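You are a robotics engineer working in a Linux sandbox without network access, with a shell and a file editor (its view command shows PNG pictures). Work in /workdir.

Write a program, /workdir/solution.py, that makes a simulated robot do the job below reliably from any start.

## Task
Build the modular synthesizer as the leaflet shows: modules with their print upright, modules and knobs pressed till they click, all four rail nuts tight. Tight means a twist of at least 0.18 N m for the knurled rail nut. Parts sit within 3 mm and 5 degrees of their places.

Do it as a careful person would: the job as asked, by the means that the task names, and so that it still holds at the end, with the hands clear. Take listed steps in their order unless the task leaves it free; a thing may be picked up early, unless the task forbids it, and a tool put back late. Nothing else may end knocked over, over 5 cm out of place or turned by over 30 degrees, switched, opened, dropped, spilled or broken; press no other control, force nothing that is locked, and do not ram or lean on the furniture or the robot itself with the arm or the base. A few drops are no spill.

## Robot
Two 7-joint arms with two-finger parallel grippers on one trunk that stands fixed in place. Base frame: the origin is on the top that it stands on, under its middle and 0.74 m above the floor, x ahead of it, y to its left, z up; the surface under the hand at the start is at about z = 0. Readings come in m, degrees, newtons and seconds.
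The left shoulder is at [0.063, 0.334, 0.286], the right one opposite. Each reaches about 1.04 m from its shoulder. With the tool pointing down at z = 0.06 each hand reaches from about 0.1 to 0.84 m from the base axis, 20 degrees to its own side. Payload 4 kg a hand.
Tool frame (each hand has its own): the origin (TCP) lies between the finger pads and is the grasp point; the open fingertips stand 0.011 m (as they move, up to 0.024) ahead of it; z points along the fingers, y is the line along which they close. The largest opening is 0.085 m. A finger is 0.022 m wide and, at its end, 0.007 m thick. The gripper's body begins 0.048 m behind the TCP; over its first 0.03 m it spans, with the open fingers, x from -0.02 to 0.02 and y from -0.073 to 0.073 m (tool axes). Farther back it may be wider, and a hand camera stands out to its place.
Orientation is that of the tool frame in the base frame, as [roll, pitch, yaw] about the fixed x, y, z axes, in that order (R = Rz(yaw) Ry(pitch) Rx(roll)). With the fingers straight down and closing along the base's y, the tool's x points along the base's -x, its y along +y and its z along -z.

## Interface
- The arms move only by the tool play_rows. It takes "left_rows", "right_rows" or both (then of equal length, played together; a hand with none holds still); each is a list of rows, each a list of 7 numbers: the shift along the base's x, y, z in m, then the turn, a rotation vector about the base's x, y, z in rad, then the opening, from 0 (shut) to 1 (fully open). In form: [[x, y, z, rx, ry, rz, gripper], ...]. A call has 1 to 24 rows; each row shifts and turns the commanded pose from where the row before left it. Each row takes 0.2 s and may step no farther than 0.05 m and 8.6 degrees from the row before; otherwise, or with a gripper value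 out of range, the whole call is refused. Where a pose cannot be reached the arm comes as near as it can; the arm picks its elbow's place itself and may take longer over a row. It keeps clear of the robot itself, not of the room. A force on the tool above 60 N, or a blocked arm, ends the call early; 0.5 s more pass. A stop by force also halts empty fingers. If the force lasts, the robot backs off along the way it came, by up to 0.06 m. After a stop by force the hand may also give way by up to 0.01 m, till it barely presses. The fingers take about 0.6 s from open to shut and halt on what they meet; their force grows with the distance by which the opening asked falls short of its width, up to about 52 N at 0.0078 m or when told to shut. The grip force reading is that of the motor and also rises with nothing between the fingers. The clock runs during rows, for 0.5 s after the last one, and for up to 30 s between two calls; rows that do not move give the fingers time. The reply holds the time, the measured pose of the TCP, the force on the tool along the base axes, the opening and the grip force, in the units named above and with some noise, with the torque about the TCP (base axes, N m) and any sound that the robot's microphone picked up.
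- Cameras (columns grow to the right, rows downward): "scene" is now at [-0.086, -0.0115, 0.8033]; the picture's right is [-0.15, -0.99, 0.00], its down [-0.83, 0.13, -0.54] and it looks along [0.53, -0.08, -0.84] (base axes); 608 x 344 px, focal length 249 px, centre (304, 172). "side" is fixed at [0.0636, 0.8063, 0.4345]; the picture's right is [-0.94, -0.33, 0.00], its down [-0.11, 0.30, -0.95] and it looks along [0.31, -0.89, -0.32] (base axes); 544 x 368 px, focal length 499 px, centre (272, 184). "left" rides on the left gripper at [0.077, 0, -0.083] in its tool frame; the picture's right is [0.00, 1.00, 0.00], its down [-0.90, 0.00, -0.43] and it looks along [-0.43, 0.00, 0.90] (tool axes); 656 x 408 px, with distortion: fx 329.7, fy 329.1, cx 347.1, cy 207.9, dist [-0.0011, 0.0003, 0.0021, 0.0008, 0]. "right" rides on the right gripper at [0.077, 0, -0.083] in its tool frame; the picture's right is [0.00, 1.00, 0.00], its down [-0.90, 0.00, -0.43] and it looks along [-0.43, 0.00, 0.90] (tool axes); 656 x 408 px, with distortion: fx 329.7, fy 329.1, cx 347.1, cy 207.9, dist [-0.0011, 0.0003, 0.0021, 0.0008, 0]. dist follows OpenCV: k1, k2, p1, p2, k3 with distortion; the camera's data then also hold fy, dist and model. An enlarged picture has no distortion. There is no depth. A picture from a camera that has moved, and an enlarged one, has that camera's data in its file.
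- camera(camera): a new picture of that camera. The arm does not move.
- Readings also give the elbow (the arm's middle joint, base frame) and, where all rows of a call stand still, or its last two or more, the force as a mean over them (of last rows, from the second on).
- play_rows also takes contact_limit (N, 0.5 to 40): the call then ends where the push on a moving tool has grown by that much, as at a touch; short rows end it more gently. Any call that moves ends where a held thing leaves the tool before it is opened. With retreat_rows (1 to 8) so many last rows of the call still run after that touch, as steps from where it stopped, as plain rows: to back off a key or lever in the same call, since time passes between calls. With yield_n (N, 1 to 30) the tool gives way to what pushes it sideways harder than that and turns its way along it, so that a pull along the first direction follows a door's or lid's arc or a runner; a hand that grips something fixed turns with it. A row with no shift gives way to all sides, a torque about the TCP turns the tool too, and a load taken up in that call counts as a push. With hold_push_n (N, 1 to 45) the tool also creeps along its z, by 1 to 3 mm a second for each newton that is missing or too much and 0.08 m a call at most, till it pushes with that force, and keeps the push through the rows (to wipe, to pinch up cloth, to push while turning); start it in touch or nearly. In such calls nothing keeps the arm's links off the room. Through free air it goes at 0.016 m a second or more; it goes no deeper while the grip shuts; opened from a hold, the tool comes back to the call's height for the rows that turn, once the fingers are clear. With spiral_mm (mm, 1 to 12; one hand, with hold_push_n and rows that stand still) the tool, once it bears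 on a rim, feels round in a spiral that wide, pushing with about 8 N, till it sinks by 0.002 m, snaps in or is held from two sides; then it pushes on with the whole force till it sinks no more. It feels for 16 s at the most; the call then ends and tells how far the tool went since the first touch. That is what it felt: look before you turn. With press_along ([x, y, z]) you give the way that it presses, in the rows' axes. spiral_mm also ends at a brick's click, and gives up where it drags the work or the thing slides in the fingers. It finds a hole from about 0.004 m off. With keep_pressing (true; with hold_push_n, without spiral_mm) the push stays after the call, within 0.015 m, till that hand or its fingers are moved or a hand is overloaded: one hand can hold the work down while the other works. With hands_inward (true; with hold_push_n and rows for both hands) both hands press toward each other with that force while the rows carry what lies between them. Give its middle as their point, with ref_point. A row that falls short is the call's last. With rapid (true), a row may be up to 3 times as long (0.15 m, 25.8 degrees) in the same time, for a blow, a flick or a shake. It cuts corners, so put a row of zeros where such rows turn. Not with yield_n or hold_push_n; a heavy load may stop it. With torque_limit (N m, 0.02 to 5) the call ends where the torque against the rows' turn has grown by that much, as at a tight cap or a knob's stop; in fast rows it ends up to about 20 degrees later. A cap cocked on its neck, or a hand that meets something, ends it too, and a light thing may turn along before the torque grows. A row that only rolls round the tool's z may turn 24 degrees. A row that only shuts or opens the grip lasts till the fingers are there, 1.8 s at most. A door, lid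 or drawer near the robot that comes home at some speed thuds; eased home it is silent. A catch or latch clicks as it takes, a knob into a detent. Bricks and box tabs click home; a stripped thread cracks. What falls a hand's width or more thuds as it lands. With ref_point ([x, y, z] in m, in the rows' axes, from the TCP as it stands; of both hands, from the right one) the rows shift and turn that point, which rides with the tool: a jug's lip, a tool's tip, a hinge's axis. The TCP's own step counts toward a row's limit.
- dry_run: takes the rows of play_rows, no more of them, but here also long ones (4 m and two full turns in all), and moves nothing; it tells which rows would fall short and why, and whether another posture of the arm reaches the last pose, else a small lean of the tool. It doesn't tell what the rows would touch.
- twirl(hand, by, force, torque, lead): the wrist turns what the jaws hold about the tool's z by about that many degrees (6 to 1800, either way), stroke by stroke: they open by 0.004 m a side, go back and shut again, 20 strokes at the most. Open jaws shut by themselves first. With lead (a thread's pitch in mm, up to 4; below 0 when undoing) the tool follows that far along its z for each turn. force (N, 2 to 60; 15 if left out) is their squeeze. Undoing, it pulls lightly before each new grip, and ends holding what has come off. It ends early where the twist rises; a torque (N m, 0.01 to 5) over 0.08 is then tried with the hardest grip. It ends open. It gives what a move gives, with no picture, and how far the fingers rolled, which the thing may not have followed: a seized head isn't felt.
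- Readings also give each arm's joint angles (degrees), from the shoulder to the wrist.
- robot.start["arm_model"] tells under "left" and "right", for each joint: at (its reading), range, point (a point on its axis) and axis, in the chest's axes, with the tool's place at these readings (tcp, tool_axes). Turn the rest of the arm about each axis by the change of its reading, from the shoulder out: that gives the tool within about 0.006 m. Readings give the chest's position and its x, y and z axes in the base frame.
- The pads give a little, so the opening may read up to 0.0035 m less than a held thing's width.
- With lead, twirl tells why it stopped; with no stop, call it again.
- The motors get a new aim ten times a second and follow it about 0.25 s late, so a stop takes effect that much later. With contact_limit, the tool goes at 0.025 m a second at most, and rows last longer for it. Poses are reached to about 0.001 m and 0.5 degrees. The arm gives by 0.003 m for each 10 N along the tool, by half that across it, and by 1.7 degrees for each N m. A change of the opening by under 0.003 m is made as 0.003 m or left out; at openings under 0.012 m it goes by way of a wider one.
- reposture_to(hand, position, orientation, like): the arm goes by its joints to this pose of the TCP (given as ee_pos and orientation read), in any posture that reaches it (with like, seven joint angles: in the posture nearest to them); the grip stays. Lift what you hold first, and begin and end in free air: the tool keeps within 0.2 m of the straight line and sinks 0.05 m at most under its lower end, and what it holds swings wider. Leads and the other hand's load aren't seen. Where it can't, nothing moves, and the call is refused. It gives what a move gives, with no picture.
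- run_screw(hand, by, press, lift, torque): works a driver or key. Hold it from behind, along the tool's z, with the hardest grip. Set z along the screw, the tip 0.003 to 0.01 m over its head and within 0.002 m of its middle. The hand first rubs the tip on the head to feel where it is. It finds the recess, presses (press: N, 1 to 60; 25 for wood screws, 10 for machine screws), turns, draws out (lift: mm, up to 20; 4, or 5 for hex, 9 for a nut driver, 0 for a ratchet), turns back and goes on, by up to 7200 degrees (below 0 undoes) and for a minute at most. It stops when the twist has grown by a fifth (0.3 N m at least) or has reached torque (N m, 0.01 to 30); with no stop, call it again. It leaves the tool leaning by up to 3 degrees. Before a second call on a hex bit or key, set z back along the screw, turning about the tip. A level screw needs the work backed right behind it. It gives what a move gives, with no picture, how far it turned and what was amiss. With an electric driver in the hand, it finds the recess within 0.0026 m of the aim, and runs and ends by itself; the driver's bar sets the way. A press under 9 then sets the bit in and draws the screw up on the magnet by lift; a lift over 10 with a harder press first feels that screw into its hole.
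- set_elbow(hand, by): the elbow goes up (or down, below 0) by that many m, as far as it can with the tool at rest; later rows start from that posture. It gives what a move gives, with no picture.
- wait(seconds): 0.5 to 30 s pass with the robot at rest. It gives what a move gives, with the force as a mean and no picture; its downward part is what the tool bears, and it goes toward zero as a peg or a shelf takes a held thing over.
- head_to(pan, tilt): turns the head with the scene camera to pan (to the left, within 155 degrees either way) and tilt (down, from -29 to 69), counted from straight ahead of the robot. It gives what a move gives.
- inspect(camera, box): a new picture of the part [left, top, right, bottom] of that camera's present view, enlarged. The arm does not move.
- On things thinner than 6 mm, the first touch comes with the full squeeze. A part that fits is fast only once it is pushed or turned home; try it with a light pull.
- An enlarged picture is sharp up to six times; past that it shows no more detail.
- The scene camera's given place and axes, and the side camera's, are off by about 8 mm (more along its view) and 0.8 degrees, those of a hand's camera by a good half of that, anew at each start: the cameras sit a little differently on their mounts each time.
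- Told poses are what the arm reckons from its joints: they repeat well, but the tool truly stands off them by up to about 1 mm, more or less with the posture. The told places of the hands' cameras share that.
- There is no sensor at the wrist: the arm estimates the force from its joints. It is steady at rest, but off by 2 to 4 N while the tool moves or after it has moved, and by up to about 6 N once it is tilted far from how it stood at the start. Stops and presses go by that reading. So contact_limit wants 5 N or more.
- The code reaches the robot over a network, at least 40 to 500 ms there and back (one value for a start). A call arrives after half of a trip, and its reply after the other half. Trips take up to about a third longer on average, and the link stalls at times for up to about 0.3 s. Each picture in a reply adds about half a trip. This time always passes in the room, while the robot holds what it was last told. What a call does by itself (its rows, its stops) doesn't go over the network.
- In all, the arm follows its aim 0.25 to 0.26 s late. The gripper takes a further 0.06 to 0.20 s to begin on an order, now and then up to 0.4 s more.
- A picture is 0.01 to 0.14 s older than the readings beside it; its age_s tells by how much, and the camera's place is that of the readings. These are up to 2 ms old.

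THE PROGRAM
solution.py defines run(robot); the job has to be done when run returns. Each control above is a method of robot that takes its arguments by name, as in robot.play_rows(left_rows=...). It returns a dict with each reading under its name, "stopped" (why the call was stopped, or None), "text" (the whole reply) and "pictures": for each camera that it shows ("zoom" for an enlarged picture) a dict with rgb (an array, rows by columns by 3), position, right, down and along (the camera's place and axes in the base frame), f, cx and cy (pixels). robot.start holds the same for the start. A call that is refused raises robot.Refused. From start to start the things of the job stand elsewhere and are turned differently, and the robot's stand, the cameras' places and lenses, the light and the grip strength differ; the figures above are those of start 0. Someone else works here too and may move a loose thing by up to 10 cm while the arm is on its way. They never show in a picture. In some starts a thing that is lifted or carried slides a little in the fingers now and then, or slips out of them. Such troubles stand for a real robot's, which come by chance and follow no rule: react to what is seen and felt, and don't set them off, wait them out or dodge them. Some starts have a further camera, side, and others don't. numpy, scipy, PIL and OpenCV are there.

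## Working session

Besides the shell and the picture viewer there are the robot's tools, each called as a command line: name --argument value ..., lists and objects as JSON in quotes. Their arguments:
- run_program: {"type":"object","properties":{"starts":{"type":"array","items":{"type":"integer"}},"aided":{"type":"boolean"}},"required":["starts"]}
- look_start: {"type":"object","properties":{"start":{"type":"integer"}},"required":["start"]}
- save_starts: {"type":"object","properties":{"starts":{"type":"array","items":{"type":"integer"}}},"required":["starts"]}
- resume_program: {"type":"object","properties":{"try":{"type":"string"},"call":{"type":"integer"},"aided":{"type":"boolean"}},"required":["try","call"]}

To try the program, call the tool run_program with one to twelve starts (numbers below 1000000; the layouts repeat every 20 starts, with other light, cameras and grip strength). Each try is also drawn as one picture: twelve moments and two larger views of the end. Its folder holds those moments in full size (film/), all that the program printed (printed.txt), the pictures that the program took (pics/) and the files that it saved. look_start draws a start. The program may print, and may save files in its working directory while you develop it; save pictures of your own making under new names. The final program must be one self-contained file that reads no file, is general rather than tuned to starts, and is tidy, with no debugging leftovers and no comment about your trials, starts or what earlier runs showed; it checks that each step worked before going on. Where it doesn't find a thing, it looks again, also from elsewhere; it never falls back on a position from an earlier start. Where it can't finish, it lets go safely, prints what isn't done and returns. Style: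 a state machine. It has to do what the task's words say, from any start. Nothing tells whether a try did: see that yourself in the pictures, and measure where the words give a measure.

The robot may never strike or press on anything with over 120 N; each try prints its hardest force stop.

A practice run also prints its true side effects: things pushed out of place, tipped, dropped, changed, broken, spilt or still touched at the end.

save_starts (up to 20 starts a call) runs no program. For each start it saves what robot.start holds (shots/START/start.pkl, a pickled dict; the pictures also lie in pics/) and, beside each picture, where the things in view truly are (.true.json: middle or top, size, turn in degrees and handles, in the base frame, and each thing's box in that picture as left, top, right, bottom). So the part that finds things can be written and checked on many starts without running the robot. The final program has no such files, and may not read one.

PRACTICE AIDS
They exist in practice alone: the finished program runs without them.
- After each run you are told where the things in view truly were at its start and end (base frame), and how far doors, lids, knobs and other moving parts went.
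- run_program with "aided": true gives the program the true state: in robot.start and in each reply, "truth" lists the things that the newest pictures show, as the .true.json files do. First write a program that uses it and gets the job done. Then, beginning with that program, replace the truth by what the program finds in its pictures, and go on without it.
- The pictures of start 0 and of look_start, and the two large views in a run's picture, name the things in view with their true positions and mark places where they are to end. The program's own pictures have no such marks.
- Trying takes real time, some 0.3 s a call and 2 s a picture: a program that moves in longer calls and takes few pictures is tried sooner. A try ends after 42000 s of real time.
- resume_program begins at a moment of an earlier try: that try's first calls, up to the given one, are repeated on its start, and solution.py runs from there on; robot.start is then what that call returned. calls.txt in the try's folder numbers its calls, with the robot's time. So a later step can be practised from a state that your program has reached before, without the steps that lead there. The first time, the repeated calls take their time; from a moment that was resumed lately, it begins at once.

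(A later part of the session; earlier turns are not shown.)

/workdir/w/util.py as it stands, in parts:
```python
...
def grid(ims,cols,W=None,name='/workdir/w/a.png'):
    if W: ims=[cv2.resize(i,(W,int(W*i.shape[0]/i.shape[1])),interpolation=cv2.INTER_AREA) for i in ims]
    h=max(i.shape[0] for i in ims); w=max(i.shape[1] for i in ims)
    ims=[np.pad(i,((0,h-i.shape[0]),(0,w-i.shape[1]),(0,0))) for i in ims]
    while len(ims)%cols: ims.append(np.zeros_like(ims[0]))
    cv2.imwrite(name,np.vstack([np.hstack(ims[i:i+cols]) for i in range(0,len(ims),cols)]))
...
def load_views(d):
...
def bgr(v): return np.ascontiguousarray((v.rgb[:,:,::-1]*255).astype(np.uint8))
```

```bash
cd /workdir && cat src/d_hand.py src/e_calib.py
```

```text
# ---------------------------------------------------------------- the robot

FULL_OPENING = 0.085
STRAIGHT_DOWN = np.diag([-1.0, 1.0, -1.0])
NOMINAL_MOUNT = frame(np.array([[0, -0.90283, -0.43], [1, 0, 0], [0, -0.43, 0.90283]]), (0.0769, 0, -0.083))
UPPER_ARM, FOREARM, WRIST_TO_TCP = 0.421, 0.314, 0.31
TRAVEL_HEIGHT = 0.16


class Trouble(Exception):
    """A step did not work out."""


def pointing(yaw, lean=0.0):
    """The tool pointing down, turned by yaw; a lean above zero raises the camera's side."""
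    return turn(Z, yaw) @ STRAIGHT_DOWN @ turn(Y, lean)


def tool_yaw(pose):
    x, y, z, w = Rotation.from_matrix(pose[:3, :3] @ STRAIGHT_DOWN).as_quat()
    return float(np.degrees(2 * np.arctan2(z, w)))


def camera_pose(picture):
    axes = np.array([picture["right"], picture["down"], picture["along"]], float).T
    return frame(Rotation.from_matrix(axes).as_matrix(), picture["position"])


def fingertip(width):
    """How far the fingertips stand ahead of the TCP at that opening."""
    return np.sqrt(0.0571 ** 2 - (width / 2 - 0.0049) ** 2) - 0.0327


def finger_blocks(width, margin=0.0):
    """Pads, finger bodies and their links, in the tool's frame."""
    tip, half = fingertip(width), width / 2
    blocks = []
    for side in (-1, 1):
        for x, inner, outer, back, front in ((0.011, 0, 0.007, 0.04, 0), (0.011, 0.002, 0.017, 0.04, 0.008),
                                             (0.02, 0.002, 0.033, 0.09, 0.04)):
            blocks.append(Box((-x - margin, side * (half + inner - margin), tip - back),
                              (x + margin, side * (half + outer + margin), tip - front + margin)))
    return blocks


def sweep(start, end, spin, fractions):
    """Poses on the way between two, turning by spin about the upright."""
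    rest = Rotation.from_matrix(turn(Z, -spin) @ end[:3, :3] @ start[:3, :3].T).as_rotvec()
    return [frame(turn(Z, spin * t) @ Rotation.from_rotvec(rest * t).as_matrix() @ start[:3, :3],
                  start[:3, 3] + t * (end[:3, 3] - start[:3, 3])) for t in fractions]


class Rig:
    """The robot with its latest readings."""

    def __init__(self, robot):
        self.robot = robot
        self.readings = dict(robot.start)
        self.left, self.right = Hand(self, "left", 1), Hand(self, "right", -1)
        self.hands = (self.left, self.right)

    def call(self, control, **arguments):
        try:
            reply = getattr(self.robot, control)(**arguments)
        except self.robot.Refused as refusal:
            raise Trouble(f"{control} was refused: {refusal}") from refusal
        if "left_ee_pos" in reply:
            self.readings = reply
        return reply

    def other(self, hand):
        return self.right if hand is self.left else self.left

    def scene(self):
        picture = self.call("camera", camera="scene")["pictures"]["scene"]
        return View(picture, camera_pose(picture))


class Hand:
    """One arm with its gripper and camera."""

    def __init__(self, rig, name, side):
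        self.rig, self.name, self.side = rig, name, side
        start = rig.robot.start
        chest = frame(np.array(start["chest axes"], float).T, start["chest position"])
        first, second = np.array(start["arm_model"][name]["point"][:2], float)
        self.shoulder = apply(chest, (first[0], first[1], second[2]))
        self.lens = start["pictures"][name]
        self.bias = np.asarray(self.lens["position"]) - (self.pose @ NOMINAL_MOUNT)[:3, 3]
        self.mount = NOMINAL_MOUNT
        self.opening = FULL_OPENING

    def reading(self, name):
        return np.array(self.rig.readings[f"{self.name}_{name}"], float)

    @property
    def pose(self):
        rotation = Rotation.from_euler("xyz", self.reading("orientation"), degrees=True).as_matrix()
        return frame(rotation, self.reading("ee_pos"))

    @property
    def width(self):
        return float(self.reading("gripper_width"))

    # what the arm can reach

    def wrist_turn(self, pose):
        """About how far the last joint stands from the middle of its range."""
        wrist = pose[:3, 3] - WRIST_TO_TCP * pose[:3, 2]
        return wrap(tool_yaw(pose) - heading(wrist - self.shoulder) - 180)

    def ease(self, pose):
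        """How far the pose lies within the arm's limits: 1 is comfortable, below 0 is out of reach."""
        way = pose[:3, 3] - WRIST_TO_TCP * pose[:3, 2] - self.shoulder
        span = np.linalg.norm(way)
        if not 0.25 < span < 0.722:
            return -1.0
        ahead = (span ** 2 + UPPER_ARM ** 2 - FOREARM ** 2) / (2 * span)
        elbow = unit(way) * ahead + unit(Z - unit(way) * unit(way)[2]) * np.sqrt(UPPER_ARM ** 2 - ahead ** 2)
        bend = angle_between(way - elbow, pose[:3, 2])
        return min(1.0, (span - 0.25) / 0.04, (0.722 - span) / 0.04, (114 - bend) / 12, (bend - 12) / 12,
                   (np.hypot(*way[:2]) - 0.1) / 0.06, (168 - abs(self.wrist_turn(pose))) / 20)

    def legs(self, poses):
        """(start, end, spin) for each stretch of a way, turning so that the last joint stays in its range."""
        start = self.pose
        joint = -self.side * self.reading("joint angles")[6]
        wrist = joint + wrap(self.wrist_turn(start) - joint)
        legs = []
        for end in poses:
            spin = wrap(tool_yaw(end) - tool_yaw(start))
            target = self.wrist_turn(end)
            if abs(spin) < 20 and np.linalg.norm(end[:2, 3] - start[:2, 3]) < 0.03:
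                wrist += wrap(target - wrist)
            else:
                swing = wrap(tool_yaw(end) - target - tool_yaw(start) + wrist)
                spin, wrist = swing + target - wrist, target
            legs.append((start, end, spin))
            start = end
        return legs

    def rows(self, poses):
        rows, last = [], self.pose
        for pose in poses:
            rotation = Rotation.from_matrix(pose[:3, :3] @ last[:3, :3].T).as_rotvec()
            rows.append([float(v) for v in (*(pose[:3, 3] - last[:3, 3]), *rotation, self.opening / FULL_OPENING)])
            last = pose
        return rows

    def can_follow(self, poses):
        points = []
        for start, end, spin in self.legs(poses):
            count = int(abs(spin) // 100) + 1
            points += sweep(start, end, spin, np.arange(1, count + 1) / count)
        try:
            reply = self.rig.call("dry_run", **{f"{self.name}_rows": self.rows(points[:24])})
        except Trouble:
            return False
        return "would fall short" not in reply["text"]

    # moves

    def play(self, rows, **options):
        """Plays any number of rows; gives the last reply, with the texts of all."""
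        text = ""
        for first in range(0, len(rows), 24):
            reply = self.rig.call("play_rows", **{f"{self.name}_rows": rows[first:first + 24]}, **options)
            text += reply["text"] + "\n"
            if reply["stopped"]:
                break
        return dict(reply, text=text)

    def still(self, count):
        return [[0.0] * 6 + [self.opening / FULL_OPENING] for _ in range(count)]

    def follow(self, poses, step=0.04, rest=2, **options):
        points = []
        for start, end, spin in self.legs(poses):
            tilt = np.degrees(Rotation.from_matrix(turn(Z, -spin) @ end[:3, :3] @ start[:3, :3].T).magnitude())
            count = int(max(np.linalg.norm(end[:3, 3] - start[:3, 3]) / step, (abs(spin) + tilt) / 8.2)) + 1
            points += sweep(start, end, spin, np.arange(1, count + 1) / count)
        return self.play(self.rows(points) + self.still(rest), **options)

    def move(self, poses, step=0.04, rest=2):
        """Goes through free air, and checks that the hand arrived."""
        reply = self.follow(poses, step, rest)
        if reply["stopped"]:
            raise Trouble(f"the {self.name} hand was stopped: {reply['stopped']}")
        miss = inverse(poses[-1]) @ self.pose
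        if np.linalg.norm(miss[:3, 3]) > 0.006 or Rotation.from_matrix(miss[:3, :3]).magnitude() > np.radians(3):
            raise Trouble(f"the {self.name} hand fell short")

    def route(self, end, start=None, height=TRAVEL_HEIGHT):
        """Up, across and down again."""
        start = self.pose if start is None else start
        ends = [shifted(p, Z * max(0.0, height - p[2, 3])) for p in (start, end)]
        return ends + [end]

    def set_opening(self, width):
        self.opening = float(np.clip(width, 0, FULL_OPENING))
        return self.play(self.still(3))

    # the camera

    def camera_at(self, point, distance, rotation, pixel=(0.5, 0.45)):
        """The tool's pose that shows a point at that share of the picture's width and height."""
        lens = View(self.lens, frame(rotation) @ self.mount)
        ray = lens.ray(np.array(pixel) * [lens.width, lens.height])
        return frame(rotation, np.asarray(point) - distance * ray - lens.eye)

    def look(self, points=None, margin=0.0):
        """A picture, enlarged so that it just shows these points with a margin around them."""
        lens = View(self.lens, self.pose @ self.mount)
        size = np.array([lens.width, lens.height], float)
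        middle, share = size / 2, 0.985
        if points is not None:
            points = np.reshape(points, (-1, 3))
            pixels = np.clip(lens.project(points), 0, size)
            pad = margin * lens.scale(points.mean(axis=0))
            low, high = pixels.min(axis=0) - pad, pixels.max(axis=0) + pad
            middle, share = (low + high) / 2, float(np.clip(((high - low) / size).max(), 1 / 6, share))
        half = size * share / 2
        middle = np.clip(middle, half, size - half)
        box = [float(v) for v in (*(middle - half), *(middle + half))]
        picture = self.rig.call("inspect", camera=self.name, box=box)["pictures"]["zoom"]
        tool = shifted(camera_pose(picture), -self.bias) @ inverse(NOMINAL_MOUNT)
        view = View(picture, tool @ self.mount, [b.moved(tool) for b in finger_blocks(self.width, 0.0015)])
        view.tool = tool
        return view


# ---------------------------------------------------------------- calibration


def sight_empty_case(view, guess, radius):
    """The case's pose in one picture of a camera whose mount is only roughly known."""
    yaws = yaw_of(guess) + np.arange(-6, 7, 3) if radius < 0.1 else np.arange(0, 180, 4)
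    found = match_patches(view, case_patches(), MAT_TOP + CASE_RAIL_TOP, guess[:2, 3], radius, 0.004, yaws, 1)
    if not found:
        return Fit(guess)
    _, x, y, yaw = found[0]
    fits = []
    for half_turn in (0, 180):
        pose = search_pose(view, case_edges, flat(x, y, MAT_TOP, yaw + half_turn), 0.008, 3, rise=0.02)
        fits.append(fit_pose([view], case_edges, pose, (0.01, 0.01, 0.01, 1.5, 1.5, 3), reaches=(0.003, 0.002, 0.001)))
    return max(fits, key=lambda fit: fit.share)


def solve_mount(hand, sightings):
    """The camera's true place on the hand and the case's pose, from the case as seen in several pictures."""
    traces = [(view, traces_for([view], case_edges, pose, 0.001)[0]) for view, pose in sightings]
    peaks = [trace.peaks() for _, trace in traces]
    first = sightings[0][1]
    case = flat(first[0, 3], first[1, 3], MAT_TOP, yaw_of(first))
    slack = np.concatenate([[0.008] * 3, [0.015] * 3, [0.02, 0.02, 0.0003, 0.001, 0.001, 0.05],
                            ([0.0002] * 3 + [0.0006] * 3) * len(sightings)])

    def misses(change):
        parts = (change * slack).reshape(-1, 6)
        mount, placed = NOMINAL_MOUNT @ nudge(parts[0]), case @ nudge(parts[1])
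        return np.concatenate([
            (trace.offset_of(view.project(apply(placed, trace.edges.points), view.tool @ mount @ nudge(play)))
             - offsets)[found] for (view, trace), (offsets, found), play in zip(traces, peaks, parts[2:])])

    change = np.zeros(len(slack))
    for width in (30, 2, 0.7):
        change = least_squares(lambda c: np.concatenate([robust(misses(c), width), 0.7 * c]), change, max_nfev=12).x
    parts = (change * slack).reshape(-1, 6)
    if np.abs(change[12:]).max() > 6:
        raise Trouble(f"the {hand.name} camera's pictures of the case disagree")
    hand.mount = NOMINAL_MOUNT @ nudge(parts[0])
    placed = case @ nudge(parts[1])
    return flat(placed[0, 3], placed[1, 3], MAT_TOP, yaw_of(placed))


def within_reach(hand, pose):
    """The pose, drawn toward or away from the shoulder till the arm holds it with ease."""
    way = unit((pose[:3, 3] - hand.shoulder) * [1, 1, 0])
    for shift in sorted(np.arange(-0.3, 0.3, 0.01), key=abs):
        if hand.ease(shifted(pose, shift * way)) > 0.3:
            return shifted(pose, shift * way)
    return pose


def calibrate(hand, case):
    """Looks at the empty case from several sides to learn where the hand's camera truly sits."""
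    stations = ((0, 180, 0, 0.34), (-0.06, 90, 0, 0.22), (0.06, 90, 0, 0.22), (0, 180, 22, 0.26),
                (0.06, 270, 0, 0.22), (-0.06, 270, 0, 0.22))
    sightings = []
    for along, yaw, lean, distance in stations:
        target = apply(case, (along, 0, CASE_RAIL_TOP))
        pose = within_reach(hand, hand.camera_at(target, distance, pointing(yaw, lean), (0.53, 0.42)))
        way = hand.route(pose)
        if not hand.can_follow(way):
            continue
        hand.move(way, rest=3)
        if sightings:
            view = hand.look(apply(case, centred_box(0.166, 0.072, 0.04, 0.05).surface(0.02)), 0.005)
            pose = search_pose(view, case_edges, case, 0.016, 2, rise=0.004)
            fit = fit_pose([view], case_edges, pose, (0.01, 0.01, 0.01, 1.5, 1.5, 3), reaches=(0.003, 0.002, 0.001))
        else:
            view = hand.look()
            fit = sight_empty_case(view, case, 0.15)
        if fit.share > 0.6:
            sightings.append((view, fit.pose))
            case = solve_mount(hand, sightings)
    if len(sightings) < 4:
        raise Trouble(f"the {hand.name} camera did not see the case well")
    return case
```

```bash
cd /workdir && cat w/hooks.py w/util.py w/m.py w/s4.py w/e3.py mk.sh
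```

```text
import pickle as _pk, sys as _sys, time as _time
_N=[0]; _VIEWS=[]; _RIG=[None]
_LOG=open('log.txt','w',buffering=1)
def log(*a): print(*a,file=_LOG)
def mm(p): return '['+' '.join('%.1f'%(1000*x) for x in np.ravel(p))+']'
def ps(p): return mm(p[:3,3])+' yaw %.2f tilt %.2f'%(yaw_of(p),tilt_of(p))
_call=Rig.call
def _logged(self,control,**a):
    _RIG[0]=self
    try: r=_call(self,control,**a)
    except Trouble as e:
        log('   REFUSED',e); raise
    _N[0]+=1
    if control in('play_rows','twirl','wait','reposture_to','set_elbow'):
        h='left' if 'left_rows' in a or a.get('hand')=='left' else 'right'
        extra=[x for x in r['text'].split('\n') if x and not x.startswith(('left_','right_','chest','head','clock','left joints','right joints'))]
        opt={k:v for k,v in a.items() if not k.endswith('_rows') and k!='hand'}
        n=len(a.get(h+'_rows',[]))
        if extra or opt or VERBOSE or r['stopped']: log(f"   [{_N[0]} t{r['clock']}] {h[0]} {control[:5]}{n} {opt} p{mm(r[h+'_ee_pos'])} o{r[h+'_orientation']} F{r[h+'_ft_force']} T{r[h+'_wrist_torque']} w{r[h+'_gripper_width']} g{r[h+'_gripper_force']} {r['stopped'] or ''} {extra}")
    if control=='dry_run' and 'would fall' in r['text']: log(f'   [{_N[0]}] dry:',r['text'][:170].replace('\n',' '))
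    return r
Rig.call=_logged
VERBOSE=False
_look=Hand.look
def _look2(self,*a,**k):
    v=_look(self,*a,**k); v.n=_N[0]; v.tag=_sys._getframe(1).f_code.co_name
    cv2.imwrite('v%04d.png'%v.n,(v.rgb[:,:,::-1]*255+.5).astype(np.uint8))
    _pk.dump(dict(n=v.n,tag=v.tag,hand=self.name,focal=v.focal,centre=v.centre,pose=v.pose,tool=v.tool,mount=self.mount,width=self.width),open('views.pkl','ab'))
    return v
Hand.look=_look2
_fit=fit_pose
def fit_pose(views,model,pose,slack,blockers=(),**k):
    f=_fit(views,model,pose,slack,blockers,**k); who=_sys._getframe(1).f_code.co_name
    if FITPICS:
      for v in views[-1:]:
        img=np.ascontiguousarray((v.rgb[:,:,::-1]*255).astype(np.uint8))
        e=model(apply(inverse(f.pose),v.eye)); P=apply(f.pose,e.points); P=P[v.sees(P,blockers)]
        for u in v.project(P): cv2.circle(img,(int(u[0]*16),int(u[1]*16)),14,(255,0,255),-1,cv2.LINE_AA,4)
        cv2.putText(img,'%.2f %.2f'%(f.share,f.doubt*1000),(4,400),0,.6,(0,255,255),1)
        _VIEWS.append(1); cv2.imwrite('f%04d_%s_%d.jpg'%(getattr(v,'n',0),who,len(_VIEWS)),img)
    if FITLOG: log('   fit',getattr(views[-1],'n',0),who,ps(f.pose),'share %.2f doubt %.2f'%(f.share,f.doubt*1000))
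    return f
FITLOG=True; FITPICS=False
def snap(rig,cam,box=None):
    p=rig.call('inspect',camera=cam,box=box)['pictures']['zoom'] if box else rig.call('camera',camera=cam)['pictures'][cam]
    cv2.imwrite('v%04d.png'%_N[0],p['rgb'][:,:,::-1]); return p
def snap_at(rig,cam,point,size):
    p=rig.robot.start['pictures'].get(cam)
    if p is None: return
    v=View(p,camera_pose(p)); u=v.project(np.array(point)); h=size*v.scale(point)/2
    snap(rig,cam,[float(u[0]-1.5*h),float(u[1]-h),float(u[0]+1.5*h),float(u[1]+h)])

def resume_rig(robot,start,n=0):
    s0=_pk.load(open('/workdir/shots/%d/start.pkl'%start,'rb')); now=robot.start
    robot.start=s0; rig=Rig(robot); rig.readings=now; _N[0]=n
    for h in rig.hands: h.opening=h.width if h.reading('gripper_force')<5 else 0
    return rig
def shot_truth(s):
    import json,glob
    th={}
    for f in sorted(glob.glob(f'/workdir/shots/{s%20}/pics/*.true.json')):
        for t in json.load(open(f))['things']: th[(t['name'],tuple(t['centre']))]=t
    return list(th.values())
def tp(t): return flat(t['centre'][0],t['centre'][1],t['foot_top_z'][0],t['yaw'])
def exact(h,p,tol=0.0003,step=0.02):
    for k in range(4):
        r=h.follow([p],step=step,rest=3); d=inverse(p)@h.pose
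        if r['stopped'] or (np.linalg.norm(d[:3,3])<tol and Rotation.from_matrix(d[:3,:3]).magnitude()<np.radians(.15)): break
import pickle,sys,glob
for f in sorted(glob.glob('/workdir/src/[a-z]_*.py')): exec(compile(open(f).read(),f,'exec'))
np.set_printoptions(precision=4,suppress=True,linewidth=200)
NOM=frame(np.array([[0,-.90283,-.43],[1,0,0],[0,-.43,.90283]]),(0.0769,0,-0.083))
def told(p): return frame(Rotation.from_matrix(np.array([p['right'],p['down'],p['along']]).T).as_matrix(),p['position'])
def draw(view,edges,img=None,k=2,col=(0,255,0)):
    if img is None: img=cv2.resize((view.rgb[:,:,::-1]*255).astype(np.uint8),None,fx=k,fy=k,interpolation=cv2.INTER_CUBIC)
    P=edges.points if hasattr(edges,'points') else edges
    for u in view.project(P): cv2.circle(img,(int((u[0]+.5)*k*16-8),int((u[1]+.5)*k*16-8)),16,col,-1,cv2.LINE_AA,4)
    return img
def grid(ims,cols,W=None,name='/workdir/w/a.png'):
    if W: ims=[cv2.resize(i,(W,int(W*i.shape[0]/i.shape[1])),interpolation=cv2.INTER_AREA) for i in ims]
    h=max(i.shape[0] for i in ims); w=max(i.shape[1] for i in ims)
    ims=[np.pad(i,((0,h-i.shape[0]),(0,w-i.shape[1]),(0,0))) for i in ims]
    while len(ims)%cols: ims.append(np.zeros_like(ims[0]))
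    cv2.imwrite(name,np.vstack([np.hstack(ims[i:i+cols]) for i in range(0,len(ims),cols)]))
def fit_dims(views,model,d0,free,pose=np.eye(4),reaches=(.002,.001,.0006),blockers=()):
    """model(d,eye)->Edges with constant count per view"""
    x=np.zeros(len(free))
    def D(x):
        d=dict(d0)
        for k,v in zip(free,x): d[k]=d0[k]+v*(1e-3 if not k.startswith('a') else 1)
        return d
    for reach in reaches:
        T=[]
        for v in views:
            eye=apply(inverse(pose),v.eye); e=model(D(x),eye); keep=v.sees(apply(pose,e.points),blockers,margin=5)
            if keep.sum()>3: t=Trace(v,e[keep],pose,reach); T.append((v,eye,keep,t)+t.peaks())
        def res(x): return np.concatenate([robust((t.offset_of(v.project(apply(pose,model(D(x),eye).points[keep])))-off)[found],max(.7,.3*reach*t.scale)) for v,eye,keep,t,off,found in T]+[x*.02])
        R=least_squares(res,x,max_nfev=30); x=R.x
    d=D(x); print({k:round(float(d[k])*(1000 if not k.startswith('a') else 1),2) for k in free},'med',round(np.median(abs(R.fun)),3),len(R.fun))
    return d
def ln(a,b,o,t,n=12): return line(a,b,o,t,np.linalg.norm(np.subtract(a,b))/(n+.5))
def rc(x0,x1,y0,y1,z,t): return ln((x0,y0,z),(x1,y0,z),-Y,t)+ln((x0,y1,z),(x1,y1,z),Y,t)+ln((x0,y0,z),(x0,y1,z),-X,t)+ln((x1,y0,z),(x1,y1,z),X,t)
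def rectify(view,pose,z,x0,x1,y0,y1,res=.0002):
    xs,ys=np.meshgrid(np.arange(x0,x1,res),np.arange(y1,y0,-res))
    im=(view.colours(apply(pose,np.stack([xs,ys,0*xs+z],-1)))[:,:,::-1]*255).astype(np.uint8).copy()
    for t in np.arange(np.ceil(x0*100),x1*100): c=int((t/100-x0)/res); cv2.line(im,(c,0),(c,8),(0,255,255)); cv2.putText(im,'%d'%(t*10),(c+2,18),0,.35,(0,255,255))
    for t in np.arange(np.ceil(y0*100),y1*100): c=int((y1-t/100)/res); cv2.line(im,(0,c),(8,c),(0,255,255)); cv2.putText(im,'%d'%(t*10),(10,c+4),0,.35,(0,255,255))
    return im
def rundir(n):
    return sorted(glob.glob('/workdir/runs/%03d_*'%n))[-1]
def load_views(d):
    out={}; f=open(d+'/views.pkl','rb')
    while True:
        try: m=pickle.load(f)
        except EOFError: break
        im=cv2.imread(d+'/v%04d.png'%m['n'])
        if im is None: continue
        v=View(dict(rgb=im[:,:,::-1],f=m['focal'][0],cx=m['centre'][0]+.5,cy=m['centre'][1]+.5),m['pose'],[b.moved(m['tool']) for b in finger_blocks(m['width'],.0015)])
        v.tool=m['tool']; v.tag=m['tag']; v.n=m['n']; v.meta=m; out[m['n']]=v
    return out
def truth(s):
    import json
    th={}
    for f in glob.glob(f'/workdir/shots/{s%20}/pics/*.true.json'):
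        for t in json.load(open(f))['things']: th[(t['name'],tuple(t['centre']))]=t
    return list(th.values())
import re
def closeups(pattern='runs/012_*'):
    out=[]
    for d in sorted(glob.glob(pattern)):
        V=load_views(d); s=int(d.split('start')[1]); T=truth(s)
        for l in open(d+'/log.txt'):
            if l.startswith('closeup'):
                n=int(l.split()[1]); P=eval(l[l.index('['):])
                t=min(T,key=lambda t:np.linalg.norm(np.subtract(t['centre'],P)))
                out.append((s,V[n],t))
    return out
def bgr(v): return np.ascontiguousarray((v.rgb[:,:,::-1]*255).astype(np.uint8))
import sys,cv2,numpy as np,glob,os
# montage: m.py rundir cols width names...
d=sys.argv[1]
if not os.path.isdir(d): d=sorted(glob.glob('/workdir/runs/%s*'%d))[-1]
cols=int(sys.argv[2]); W=int(sys.argv[3]); H=int(W*408/656); ims=[]
for n in sys.argv[4:]:
  for f in sorted(glob.glob(os.path.join(d,n+'.png'))+glob.glob(os.path.join(d,n+'.jpg'))):
    i=cv2.imread(f); k=min(W/i.shape[1],H/i.shape[0]); i=cv2.resize(i,None,fx=k,fy=k,interpolation=cv2.INTER_CUBIC if k>1 else cv2.INTER_AREA)
    o=np.zeros((H,W,3),np.uint8); o[:min(H,i.shape[0]),:min(W,i.shape[1])]=i[:H,:W]
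    cv2.putText(o,os.path.basename(f)[:-4],(4,14),0,0.5,(0,255,255),1); ims.append(o)
while len(ims)%cols: ims.append(np.zeros((H,W,3),np.uint8))
cv2.imwrite('/workdir/w/a.png',np.vstack([np.hstack(ims[i:i+cols]) for i in range(0,len(ims),cols)]))
exec(open('/workdir/w/util.py').read())
import time
C=[c for c in closeups() if c[2]['size'][1]<.05]; G={}
for s,v,t in C: G.setdefault((s,tuple(t['centre'])),[t]).append(v)
ims=[]; rng=np.random.default_rng(0)
for (s,c),(t,*V) in G.items():
    k=NUT if 'nut' in t['name'] else KNOB
    t0=time.time(); f=k.measure(V,flat(*(np.array(c)-k.middle+rng.uniform(-1,1,3)*[.008,.008,.005])))
    print(s,k.name,len(V),'tilt',t['tilt'],round(tilt_of(f.pose),1),'err',np.round((apply(f.pose,k.middle)-c)*1000,1),'share %.2f doubt %.2f t %.1f'%(f.share,f.doubt*1000,time.time()-t0))
    for v in V:
        im=draw(v,k.edges(apply(inverse(f.pose),v.eye)).moved(f.pose),k=1); u=v.project(np.array(c)); r=0.02*v.scale(c)
        im=cv2.resize(cv2.getRectSubPix(im,(int(2*r),int(2*r)),tuple(map(float,u))),(200,200),interpolation=cv2.INTER_CUBIC)
        cv2.putText(im,'%d %d %.2f'%(s,v.n,f.share),(4,16),0,.55,(0,255,255),1); ims.append(im)
grid(ims,10,180)
def park(h): h.move(h.route(frame(pointing(180+40*h.side),(0.30,0.52*h.side,0.28))))
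def survey(h,P,yaw,lean,dist,zoom=()):
    pose=within_reach(h,h.camera_at(P,dist,pointing(yaw,lean),(0.53,0.38)))
    way=h.route(pose)
    if not h.can_follow(way): log('no survey',P,yaw); return
    h.move(way,rest=3); h.look()
    for q,m in zoom: h.look(q,m)
def closeup(h,P,yaw,lean,dist,m):
    pose=within_reach(h,h.camera_at(P,dist,pointing(yaw,lean),(0.53,0.42)))
    way=h.route(pose,height=0.1)
    if not h.can_follow(way): log('no closeup',P,yaw); return
    h.move(way,rest=3); h.look(P,m); log('closeup',_N[0],list(P))
def run(robot):
    rig=Rig(robot); p=robot.start['pictures']['scene']; v=View(p,camera_pose(p))
    _,x,y,yaw=match_patches(v,case_patches(),.055,(.4,0),.55,.006,range(0,180,5),1)[0]
    case=flat(x,y,MAT_TOP,yaw); out={}
    park(rig.left)
    for h in (rig.right,rig.left):
        case=calibrate(h,case); out[h.name]=(case,h.mount)
        d=inverse(NOMINAL_MOUNT)@h.mount
        log(h.name,'case',np.round(case[:3,3]*1000,2),round(yaw_of(case),2),'mount',np.round(d[:3,3]*1000,2),np.round(Rotation.from_matrix(d[:3,:3]).as_rotvec(degrees=True),2))
        c=case[:3,3]
        if h is rig.right: survey(h,c+[0.15,0,0],180,0,0.42)
        for dx in(-0.07,0.17): survey(h,c+[dx,0.33*h.side,0],180,22,0.36)
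        seen=set()
        for t in robot.start['truth']:
            if (t['centre'][1]-c[1])*h.side>0.1 and 'case' not in t['name']:
                small=t['size'][1]<.05
                key=t['name'] if small else 'm'
                if t['tilt']>3 or key not in seen:
                    if t['tilt']<=3: seen.add(key)
                    for yaw in ((100,260) if t['tilt']>3 else (100,)): closeup(h,t['centre'],yaw,0,0.17 if small else .22,0.035 if small else .075)
        park(h)
    _pk.dump(out,open('cal.pkl','wb'))
#!/bin/bash
cat "$@" > /workdir/solution.py
```

```bash
cd /workdir && cat src/dev.py | head -50; ls runs; ls runs/012_start21; cat runs/012_start21/log.txt | head -40; ls shots/1 shots/1/pics; cat shots/1/pics/*scene.true.json | head -c 2500
```

```text
import numpy as np, cv2, pickle, json
from scipy.spatial.transform import Rotation as Rot
def Rz(a): return Rot.from_euler('z',a,degrees=True).as_matrix()
def down(yaw): return Rz(yaw)@np.diag([-1.,1,-1])
class D:
    def __init__(s,robot):
        s.r=robot; s.last=robot.start; s.grip={h:min(1,robot.start[h+'_gripper_width']/0.085) for h in('left','right')}; s.log={}
    def pose(s,h):
        return np.array(s.last[h+'_ee_pos'],float),Rot.from_euler('xyz',s.last[h+'_orientation'],degrees=True).as_matrix()
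    def rows(s,h,rows,**k):
        for i in range(0,len(rows),24):
            s.last=s.r.play_rows(**{h+'_rows':[[float(v) for v in r] for r in rows[i:i+24]]},**k)
            if s.last['stopped']: print('STOP',s.last['stopped']); break
        return s.last
    def go(s,h,p=None,R=None,g=None,step=0.045,rv=None,**k):
        p0,R0=s.pose(h)
        d=np.zeros(3) if p is None else np.array(p)-p0
        if rv is None: rv=np.zeros(3) if R is None else Rot.from_matrix(R@R0.T).as_rotvec()
        if g is not None: s.grip[h]=g
        n=int(max(1,np.ceil(np.linalg.norm(d)/step),np.ceil(np.degrees(np.linalg.norm(rv))/8)))
        s.rows(h,[list(d/n)+list(np.array(rv)/n)+[s.grip[h]]]*n,**k)
        s.show(h,'go %s'%(None if p is None else np.round(p,4)))
    def show(s,h,m=''):
        l=s.last; t=l['text'].split('\n')
        extra=[x for x in t if not x.startswith(('left_','right_','chest','head','clock'))]
        print(m,'->',l[h+'_ee_pos'],l[h+'_orientation'],'F',l[h+'_ft_force'],'T',l[h+'_wrist_torque'],'w',l[h+'_gripper_width'],l[h+'_gripper_force'],'q',l[h+'_joint angles'],'t',l['clock'],extra)
    def pic(s,name,cam,box=None):
        r=s.r.camera(camera=cam) if box is None else s.r.inspect(camera=cam,box=[float(b) for b in box])
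        p=r['pictures'][cam if box is None else 'zoom']
        cv2.imwrite(name+'.png',p['rgb'][:,:,::-1])
        s.log[name]=dict(p,last={k:v for k,v in s.last.items() if k not in('pictures','truth')},cam=cam)
        pickle.dump(s.log,open('log.pkl','wb'))
        return p
    def zoom_at(s,name,cam,P,size):
        c=s.r.start['pictures'][cam]
        p,R=s.pose(cam); C=p+R@np.array([.077,0,-.083]); v=R.T@(np.array(P)-C)
        z=v@np.array([-.43,0,.9028]); u=c['cx']+c['f']*v[1]/z; w=c['cy']+c['f']*(v@np.array([-.9028,0,-.43]))/z
        H,W=c['rgb'].shape[:2]; hw=c['f']*size/z/2; hh=hw*H/W
        return s.pic(name,cam,[max(0,u-hw),max(0,w-hh),min(W,u+hw),min(H,w+hh)])
def tilt(yaw,a): return down(yaw)@Rot.from_euler('y',a,degrees=True).as_matrix()
002_start0
003_start0
004_start0
005_start0
005_start3
006_start0
007_start0
008_start0
009_start0
010_start0
011_start0
012_start21
012_start22
012_start23
012_start24
012_start25
012_start26
012_start28
012_start29
012_start30
012_start32
cal.pkl
calls.txt
film
film.png
log.txt
pics
printed.txt
solution.py
v0006.png
v0009.png
v0012.png
v0015.png
v0018.png
v0021.png
v0024.png
v0027.png
v0030.png
v0033.png
v0036.png
v0039.png
v0043.png
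v0047.png
v0051.png
v0054.png
v0057.png
v0060.png
v0063.png
v0066.png
v0069.png
v0072.png
v0075.png
views.pkl
   fit 6 sight_empty_case [348.8 -105.5 6.1] yaw 90.30 tilt 1.48 share 0.56 doubt 0.55
   fit 6 sight_empty_case [347.3 -99.0 4.8] yaw -89.88 tilt 0.80 share 0.90 doubt 0.28
   fit 9 calibrate [349.8 -99.6 11.9] yaw -89.87 tilt 0.64 share 1.00 doubt 0.11
   fit 12 calibrate [350.1 -99.3 10.2] yaw -89.89 tilt 0.09 share 0.98 doubt 0.14
   fit 15 calibrate [349.6 -99.7 10.6] yaw -89.82 tilt 0.11 share 1.00 doubt 0.11
   fit 18 calibrate [350.1 -99.4 11.2] yaw -89.84 tilt 0.23 share 1.00 doubt 0.11
   fit 21 calibrate [350.3 -99.9 10.6] yaw -89.90 tilt 0.17 share 0.98 doubt 0.12
right case [350.08 -99.86  11.  ] -89.96 mount [ 0.65 -0.05 -6.89] [-0.11 -0.01  0.14]
closeup 33 [0.485, -0.335, 0.035]
closeup 36 [0.462, -0.527, 0.019]
closeup 39 [0.509, -0.565, 0.013]
closeup 43 [0.509, -0.565, 0.013]
closeup 47 [0.394, -0.37, 0.02]
   fit 51 sight_empty_case [342.0 -108.1 7.9] yaw 90.26 tilt 1.76 share 0.69 doubt 0.50
   fit 51 sight_empty_case [338.4 -102.6 1.7] yaw -89.82 tilt 0.95 share 1.00 doubt 0.27
   fit 54 calibrate [343.2 -94.8 11.0] yaw -89.72 tilt 0.42 share 0.96 doubt 0.11
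   fit 57 calibrate [347.2 -99.8 10.8] yaw -89.82 tilt 0.24 share 0.98 doubt 0.12
   fit 60 calibrate [349.2 -99.4 11.2] yaw -90.05 tilt 0.31 share 1.00 doubt 0.11
   fit 63 calibrate [346.2 -100.4 11.7] yaw -89.98 tilt 0.31 share 1.00 doubt 0.11
   fit 66 calibrate [346.9 -100.7 11.3] yaw -90.18 tilt 0.15 share 0.98 doubt 0.11
left case [347.36 -99.9   11.  ] -90.07 mount [ -2.65   0.09 -12.49] [ 0.5  -0.09  0.35]
closeup 75 [0.485, 0.145, 0.035]
shots/1:
pics
start.pkl

shots/1/pics:
000_left.json
000_left.png
000_left.true.json
000_right.json
000_right.png
000_right.true.json
000_scene.json
000_scene.png
000_scene.true.json
000_side.json
000_side.png
000_side.true.json
{"time_s": 0.0, "things": [{"name": "module case", "centre": [0.35, -0.1, 0.046], "size": [0.332, 0.144, 0.07], "yaw": -90.0, "tilt": 0, "foot_top_z": [0.011, 0.081], "box": [297, 188, 395, 235]}, {"name": "clamp rail", "centre": [0.475, -0.1, 0.017], "size": [0.302, 0.015, 0.011], "yaw": -91.0, "tilt": 0, "foot_top_z": [0.011, 0.022], "box": [305, 181, 381, 191]}, {"name": "clamp rail", "centre": [0.519, -0.136, 0.017], "size": [0.302, 0.015, 0.011], "yaw": 92.0, "tilt": 0, "foot_top_z": [0.011, 0.022], "box": [315, 174, 389, 181]}, {"name": "oscillator module", "centre": [0.485, 0.145, 0.035], "size": [0.06, 0.128, 0.048], "yaw": -90.0, "tilt": 0, "foot_top_z": [0.011, 0.059], "box": [273, 164, 292, 191]}, {"name": "wobbler module", "centre": [0.27, 0.285, 0.035], "size": [0.04, 0.128, 0.048], "yaw": -161.0, "tilt": 0, "foot_top_z": [0.011, 0.059], "box": [216, 214, 253, 234]}, {"name": "filter module", "centre": [0.425, 0.339, 0.035], "size": [0.055, 0.128, 0.048], "yaw": 83.0, "tilt": 0, "foot_top_z": [0.011, 0.059], "box": [218, 172, 244, 201]}, {"name": "envelope module", "centre": [0.485, -0.335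, 0.035], "size": [0.05, 0.128, 0.048], "yaw": -90.0, "tilt": 0, "foot_top_z": [0.011, 0.059], "box": [394, 171, 413, 200]}, {"name": "output module", "centre": [0.32, 0.135, 0.035], "size": [0.045, 0.128, 0.048], "yaw": -90.0, "tilt": 0, "foot_top_z": [0.011, 0.059], "box": [270, 198, 287, 231]}, {"name": "knurled rail nut", "centre": [0.462, -0.527, 0.019], "size": [0.026, 0.026, 0.015], "yaw": -102.0, "tilt": 0, "foot_top_z": [0.011, 0.026], "box": [450, 192, 458, 199]}, {"name": "knurled rail nut", "centre": [0.509, -0.565, 0.013], "size": [0.026, 0.026, 0.015], "yaw": 4.0, "tilt": 90, "foot_top_z": [-0.003, 0.029], "box": [456, 184, 463, 190]}, {"name": "knurled rail nut", "centre": [0.568, -0.429, 0.019], "size": [0.026, 0.026, 0.015], "yaw": -165.0, "tilt": 0, "foot_top_z": [0.011, 0.026], "box": [418, 169, 426, 175]}, {"name": "knurled rail nut", "centre": [0.507, -0.448, 0.019], "size": [0.026, 0.026, 0.015], "yaw": -153.0, "tilt": 0, "foot_top_z": [0.011, 0.026], "box": [426, 181, 434, 188]}, {"name": "module knob", "centre": [0.394, -0.37, 0.02], "size": [0.02, 0.02, 0.017], "yaw": -147.0, "tilt": 0, "foot_top_z": [0.011, 0.028], "box": [412, 205, 419, 212]}, {"name": "module knob", "centre": [0.239, -0.347, 0.02], "size": [0.02, 0.02, 0.017], "yaw": -113.0, "tilt": 0, "foot_top_z": [0.011, 0.028], "box": [414, 245, 422, 252]}, {"name": "module kno
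```

View /workdir/start0/pics/000_scene.png

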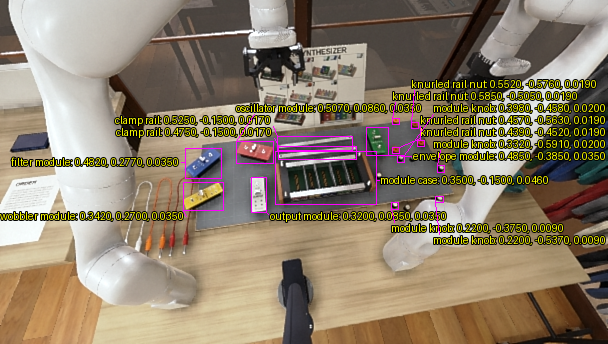

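```bash
cd /workdir && python w/s4.py
```

```text
21 rail nut 1 tilt 0 1.3 err [-0.6  0.6 -1.7] share 0.89 doubt 0.17 t 0.2
21 rail nut 2 tilt 90 89.9 err [ 0.1  0.2 -0.6] share 0.70 doubt 0.09 t 0.4
21 knob 1 tilt 0 0.4 err [ 0.1 -1.1  2.8] share 0.83 doubt 0.15 t 0.3
22 rail nut 2 tilt 25 164.1 err [ 0.6 -0.3  4. ] share 0.37 doubt 0.14 t 0.5
22 rail nut 1 tilt 0 169.7 err [-0.5 -0.3  4.1] share 0.89 doubt 0.14 t 0.3
22 knob 1 tilt 0 0.4 err [-0.2 -1.1  3.6] share 0.82 doubt 0.15 t 0.3
22 knob 2 tilt 90 92.5 err [-0.3  1.3  0.2] share 0.66 doubt 0.11 t 0.5
23 rail nut 2 tilt 26 26.3 err [ 0.4  0.5 -0.6] share 0.70 doubt 0.12 t 0.5
23 rail nut 1 tilt 0 169.6 err [0.3 1.2 1.8] share 0.84 doubt 0.09 t 0.3
23 knob 1 tilt 0 0.9 err [ 0.7 -1.   2.6] share 0.87 doubt 0.16 t 0.3
23 knob 2 tilt 88 100.1 err [0.7 0.7 1.5] share 0.37 doubt 0.13 t 0.5
24 rail nut 1 tilt 0 171.5 err [-1.  -0.4  3.5] share 0.91 doubt 0.11 t 0.3
24 knob 1 tilt 0 1.5 err [ 1.5 -1.   2.2] share 0.80 doubt 0.35 t 0.3
25 rail nut 1 tilt 0 171.7 err [ 0.7 -0.2  2.5] share 0.91 doubt 0.11 t 0.3
25 rail nut 2 tilt 52 52.5 err [1.1 0.1 0. ] share 0.72 doubt 0.12 t 0.4
25 knob 1 tilt 0 1.1 err [ 0.7 -1.9  2.9] share 0.75 doubt 0.23 t 0.3
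25 knob 2 tilt 90 118.3 err [0.6 1.9 4.2] share 0.45 doubt 0.12 t 0.5
26 rail nut 1 tilt 0 170.7 err [-0.1 -0.1  1.6] share 0.86 doubt 0.31 t 0.3
26 knob 2 tilt 90 60.2 err [0.1 1.7 9.6] share 0.38 doubt 0.17 t 0.5
26 knob 1 tilt 0 0.8 err [ 0.  -1.7  2.4] share 0.88 doubt 0.17 t 0.3
28 rail nut 1 tilt 0 171.7 err [-0.1 -0.2  3.5] share 0.73 doubt 0.10 t 0.3
28 knob 1 tilt 0 0.9 err [ 0.  -1.3  3.1] share 0.88 doubt 0.18 t 0.3
28 knob 2 tilt 90 96.2 err [-1.1 -1.5 -2.3] share 0.57 doubt 0.13 t 0.5
29 rail nut 2 tilt 90 92.4 err [-0.8  1.1 -2.7] share 0.65 doubt 0.11 t 0.4
29 rail nut 1 tilt 0 171.6 err [-1.7  0.6  2.3] share 0.88 doubt 0.11 t 0.2
29 rail nut 2 tilt 90 90.6 err [-1.5  0.7 -3.4] share 0.64 doubt 0.11 t 0.5
29 knob 1 tilt 0 0.4 err [-1.4 -0.6  2.4] share 0.87 doubt 0.17 t 0.3
30 rail nut 1 tilt 0 172.2 err [-0.8 -1.4  5. ] share 0.88 doubt 0.35 t 0.3
30 rail nut 2 tilt 90 91.9 err [-0.9 -0.7  1.2] share 0.75 doubt 0.12 t 0.4
30 knob 1 tilt 0 0.6 err [-0.4 -1.9  3.2] share 0.89 doubt 0.16 t 0.3
32 rail nut 1 tilt 0 172.0 err [-0.1 -0.2  2.4] share 0.89 doubt 0.12 t 0.3
32 rail nut 2 tilt 90 92.8 err [-0.5 -0.1 -2. ] share 0.74 doubt 0.11 t 0.5
32 knob 1 tilt 0 0.0 err [ 0.1 -1.8  3.2] share 0.82 doubt 0.13 t 0.3
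```

View /workdir/w/a.png

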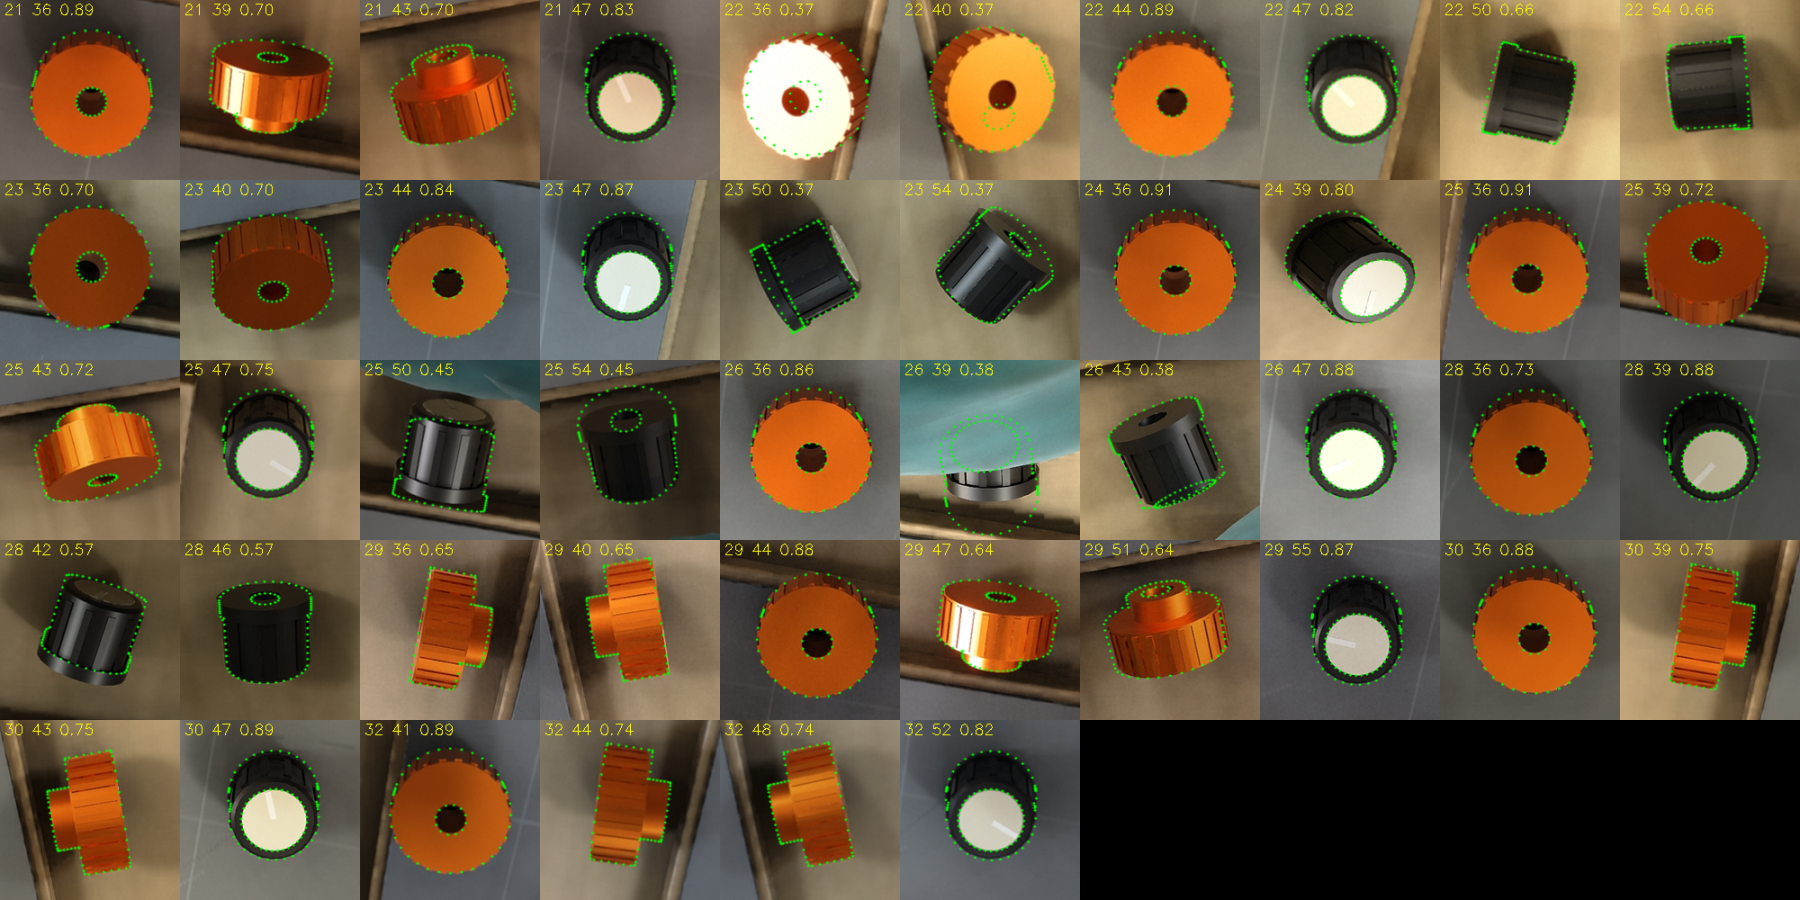

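```bash
cd /workdir && cat > w/s5.py <<'E'
exec(open('/workdir/w/util.py').read())
ims=[]
for s in (22,26,29):
    V=[v for v in load_views('runs/012_start%d'%s).values() if v.tag=='survey']
    print(s,[(v.n,v.meta['hand']) for v in V])
    ims+=[bgr(v) for v in V[:3]]
grid(ims,3,656,'/workdir/w/b.png')
E
python w/s5.py
```

```text
22 [(24, 'right'), (27, 'right'), (30, 'right'), (76, 'left'), (79, 'left')]
26 [(24, 'right'), (27, 'right'), (30, 'right'), (69, 'left'), (72, 'left')]
29 [(24, 'right'), (27, 'right'), (30, 'right'), (77, 'left'), (80, 'left')]
```

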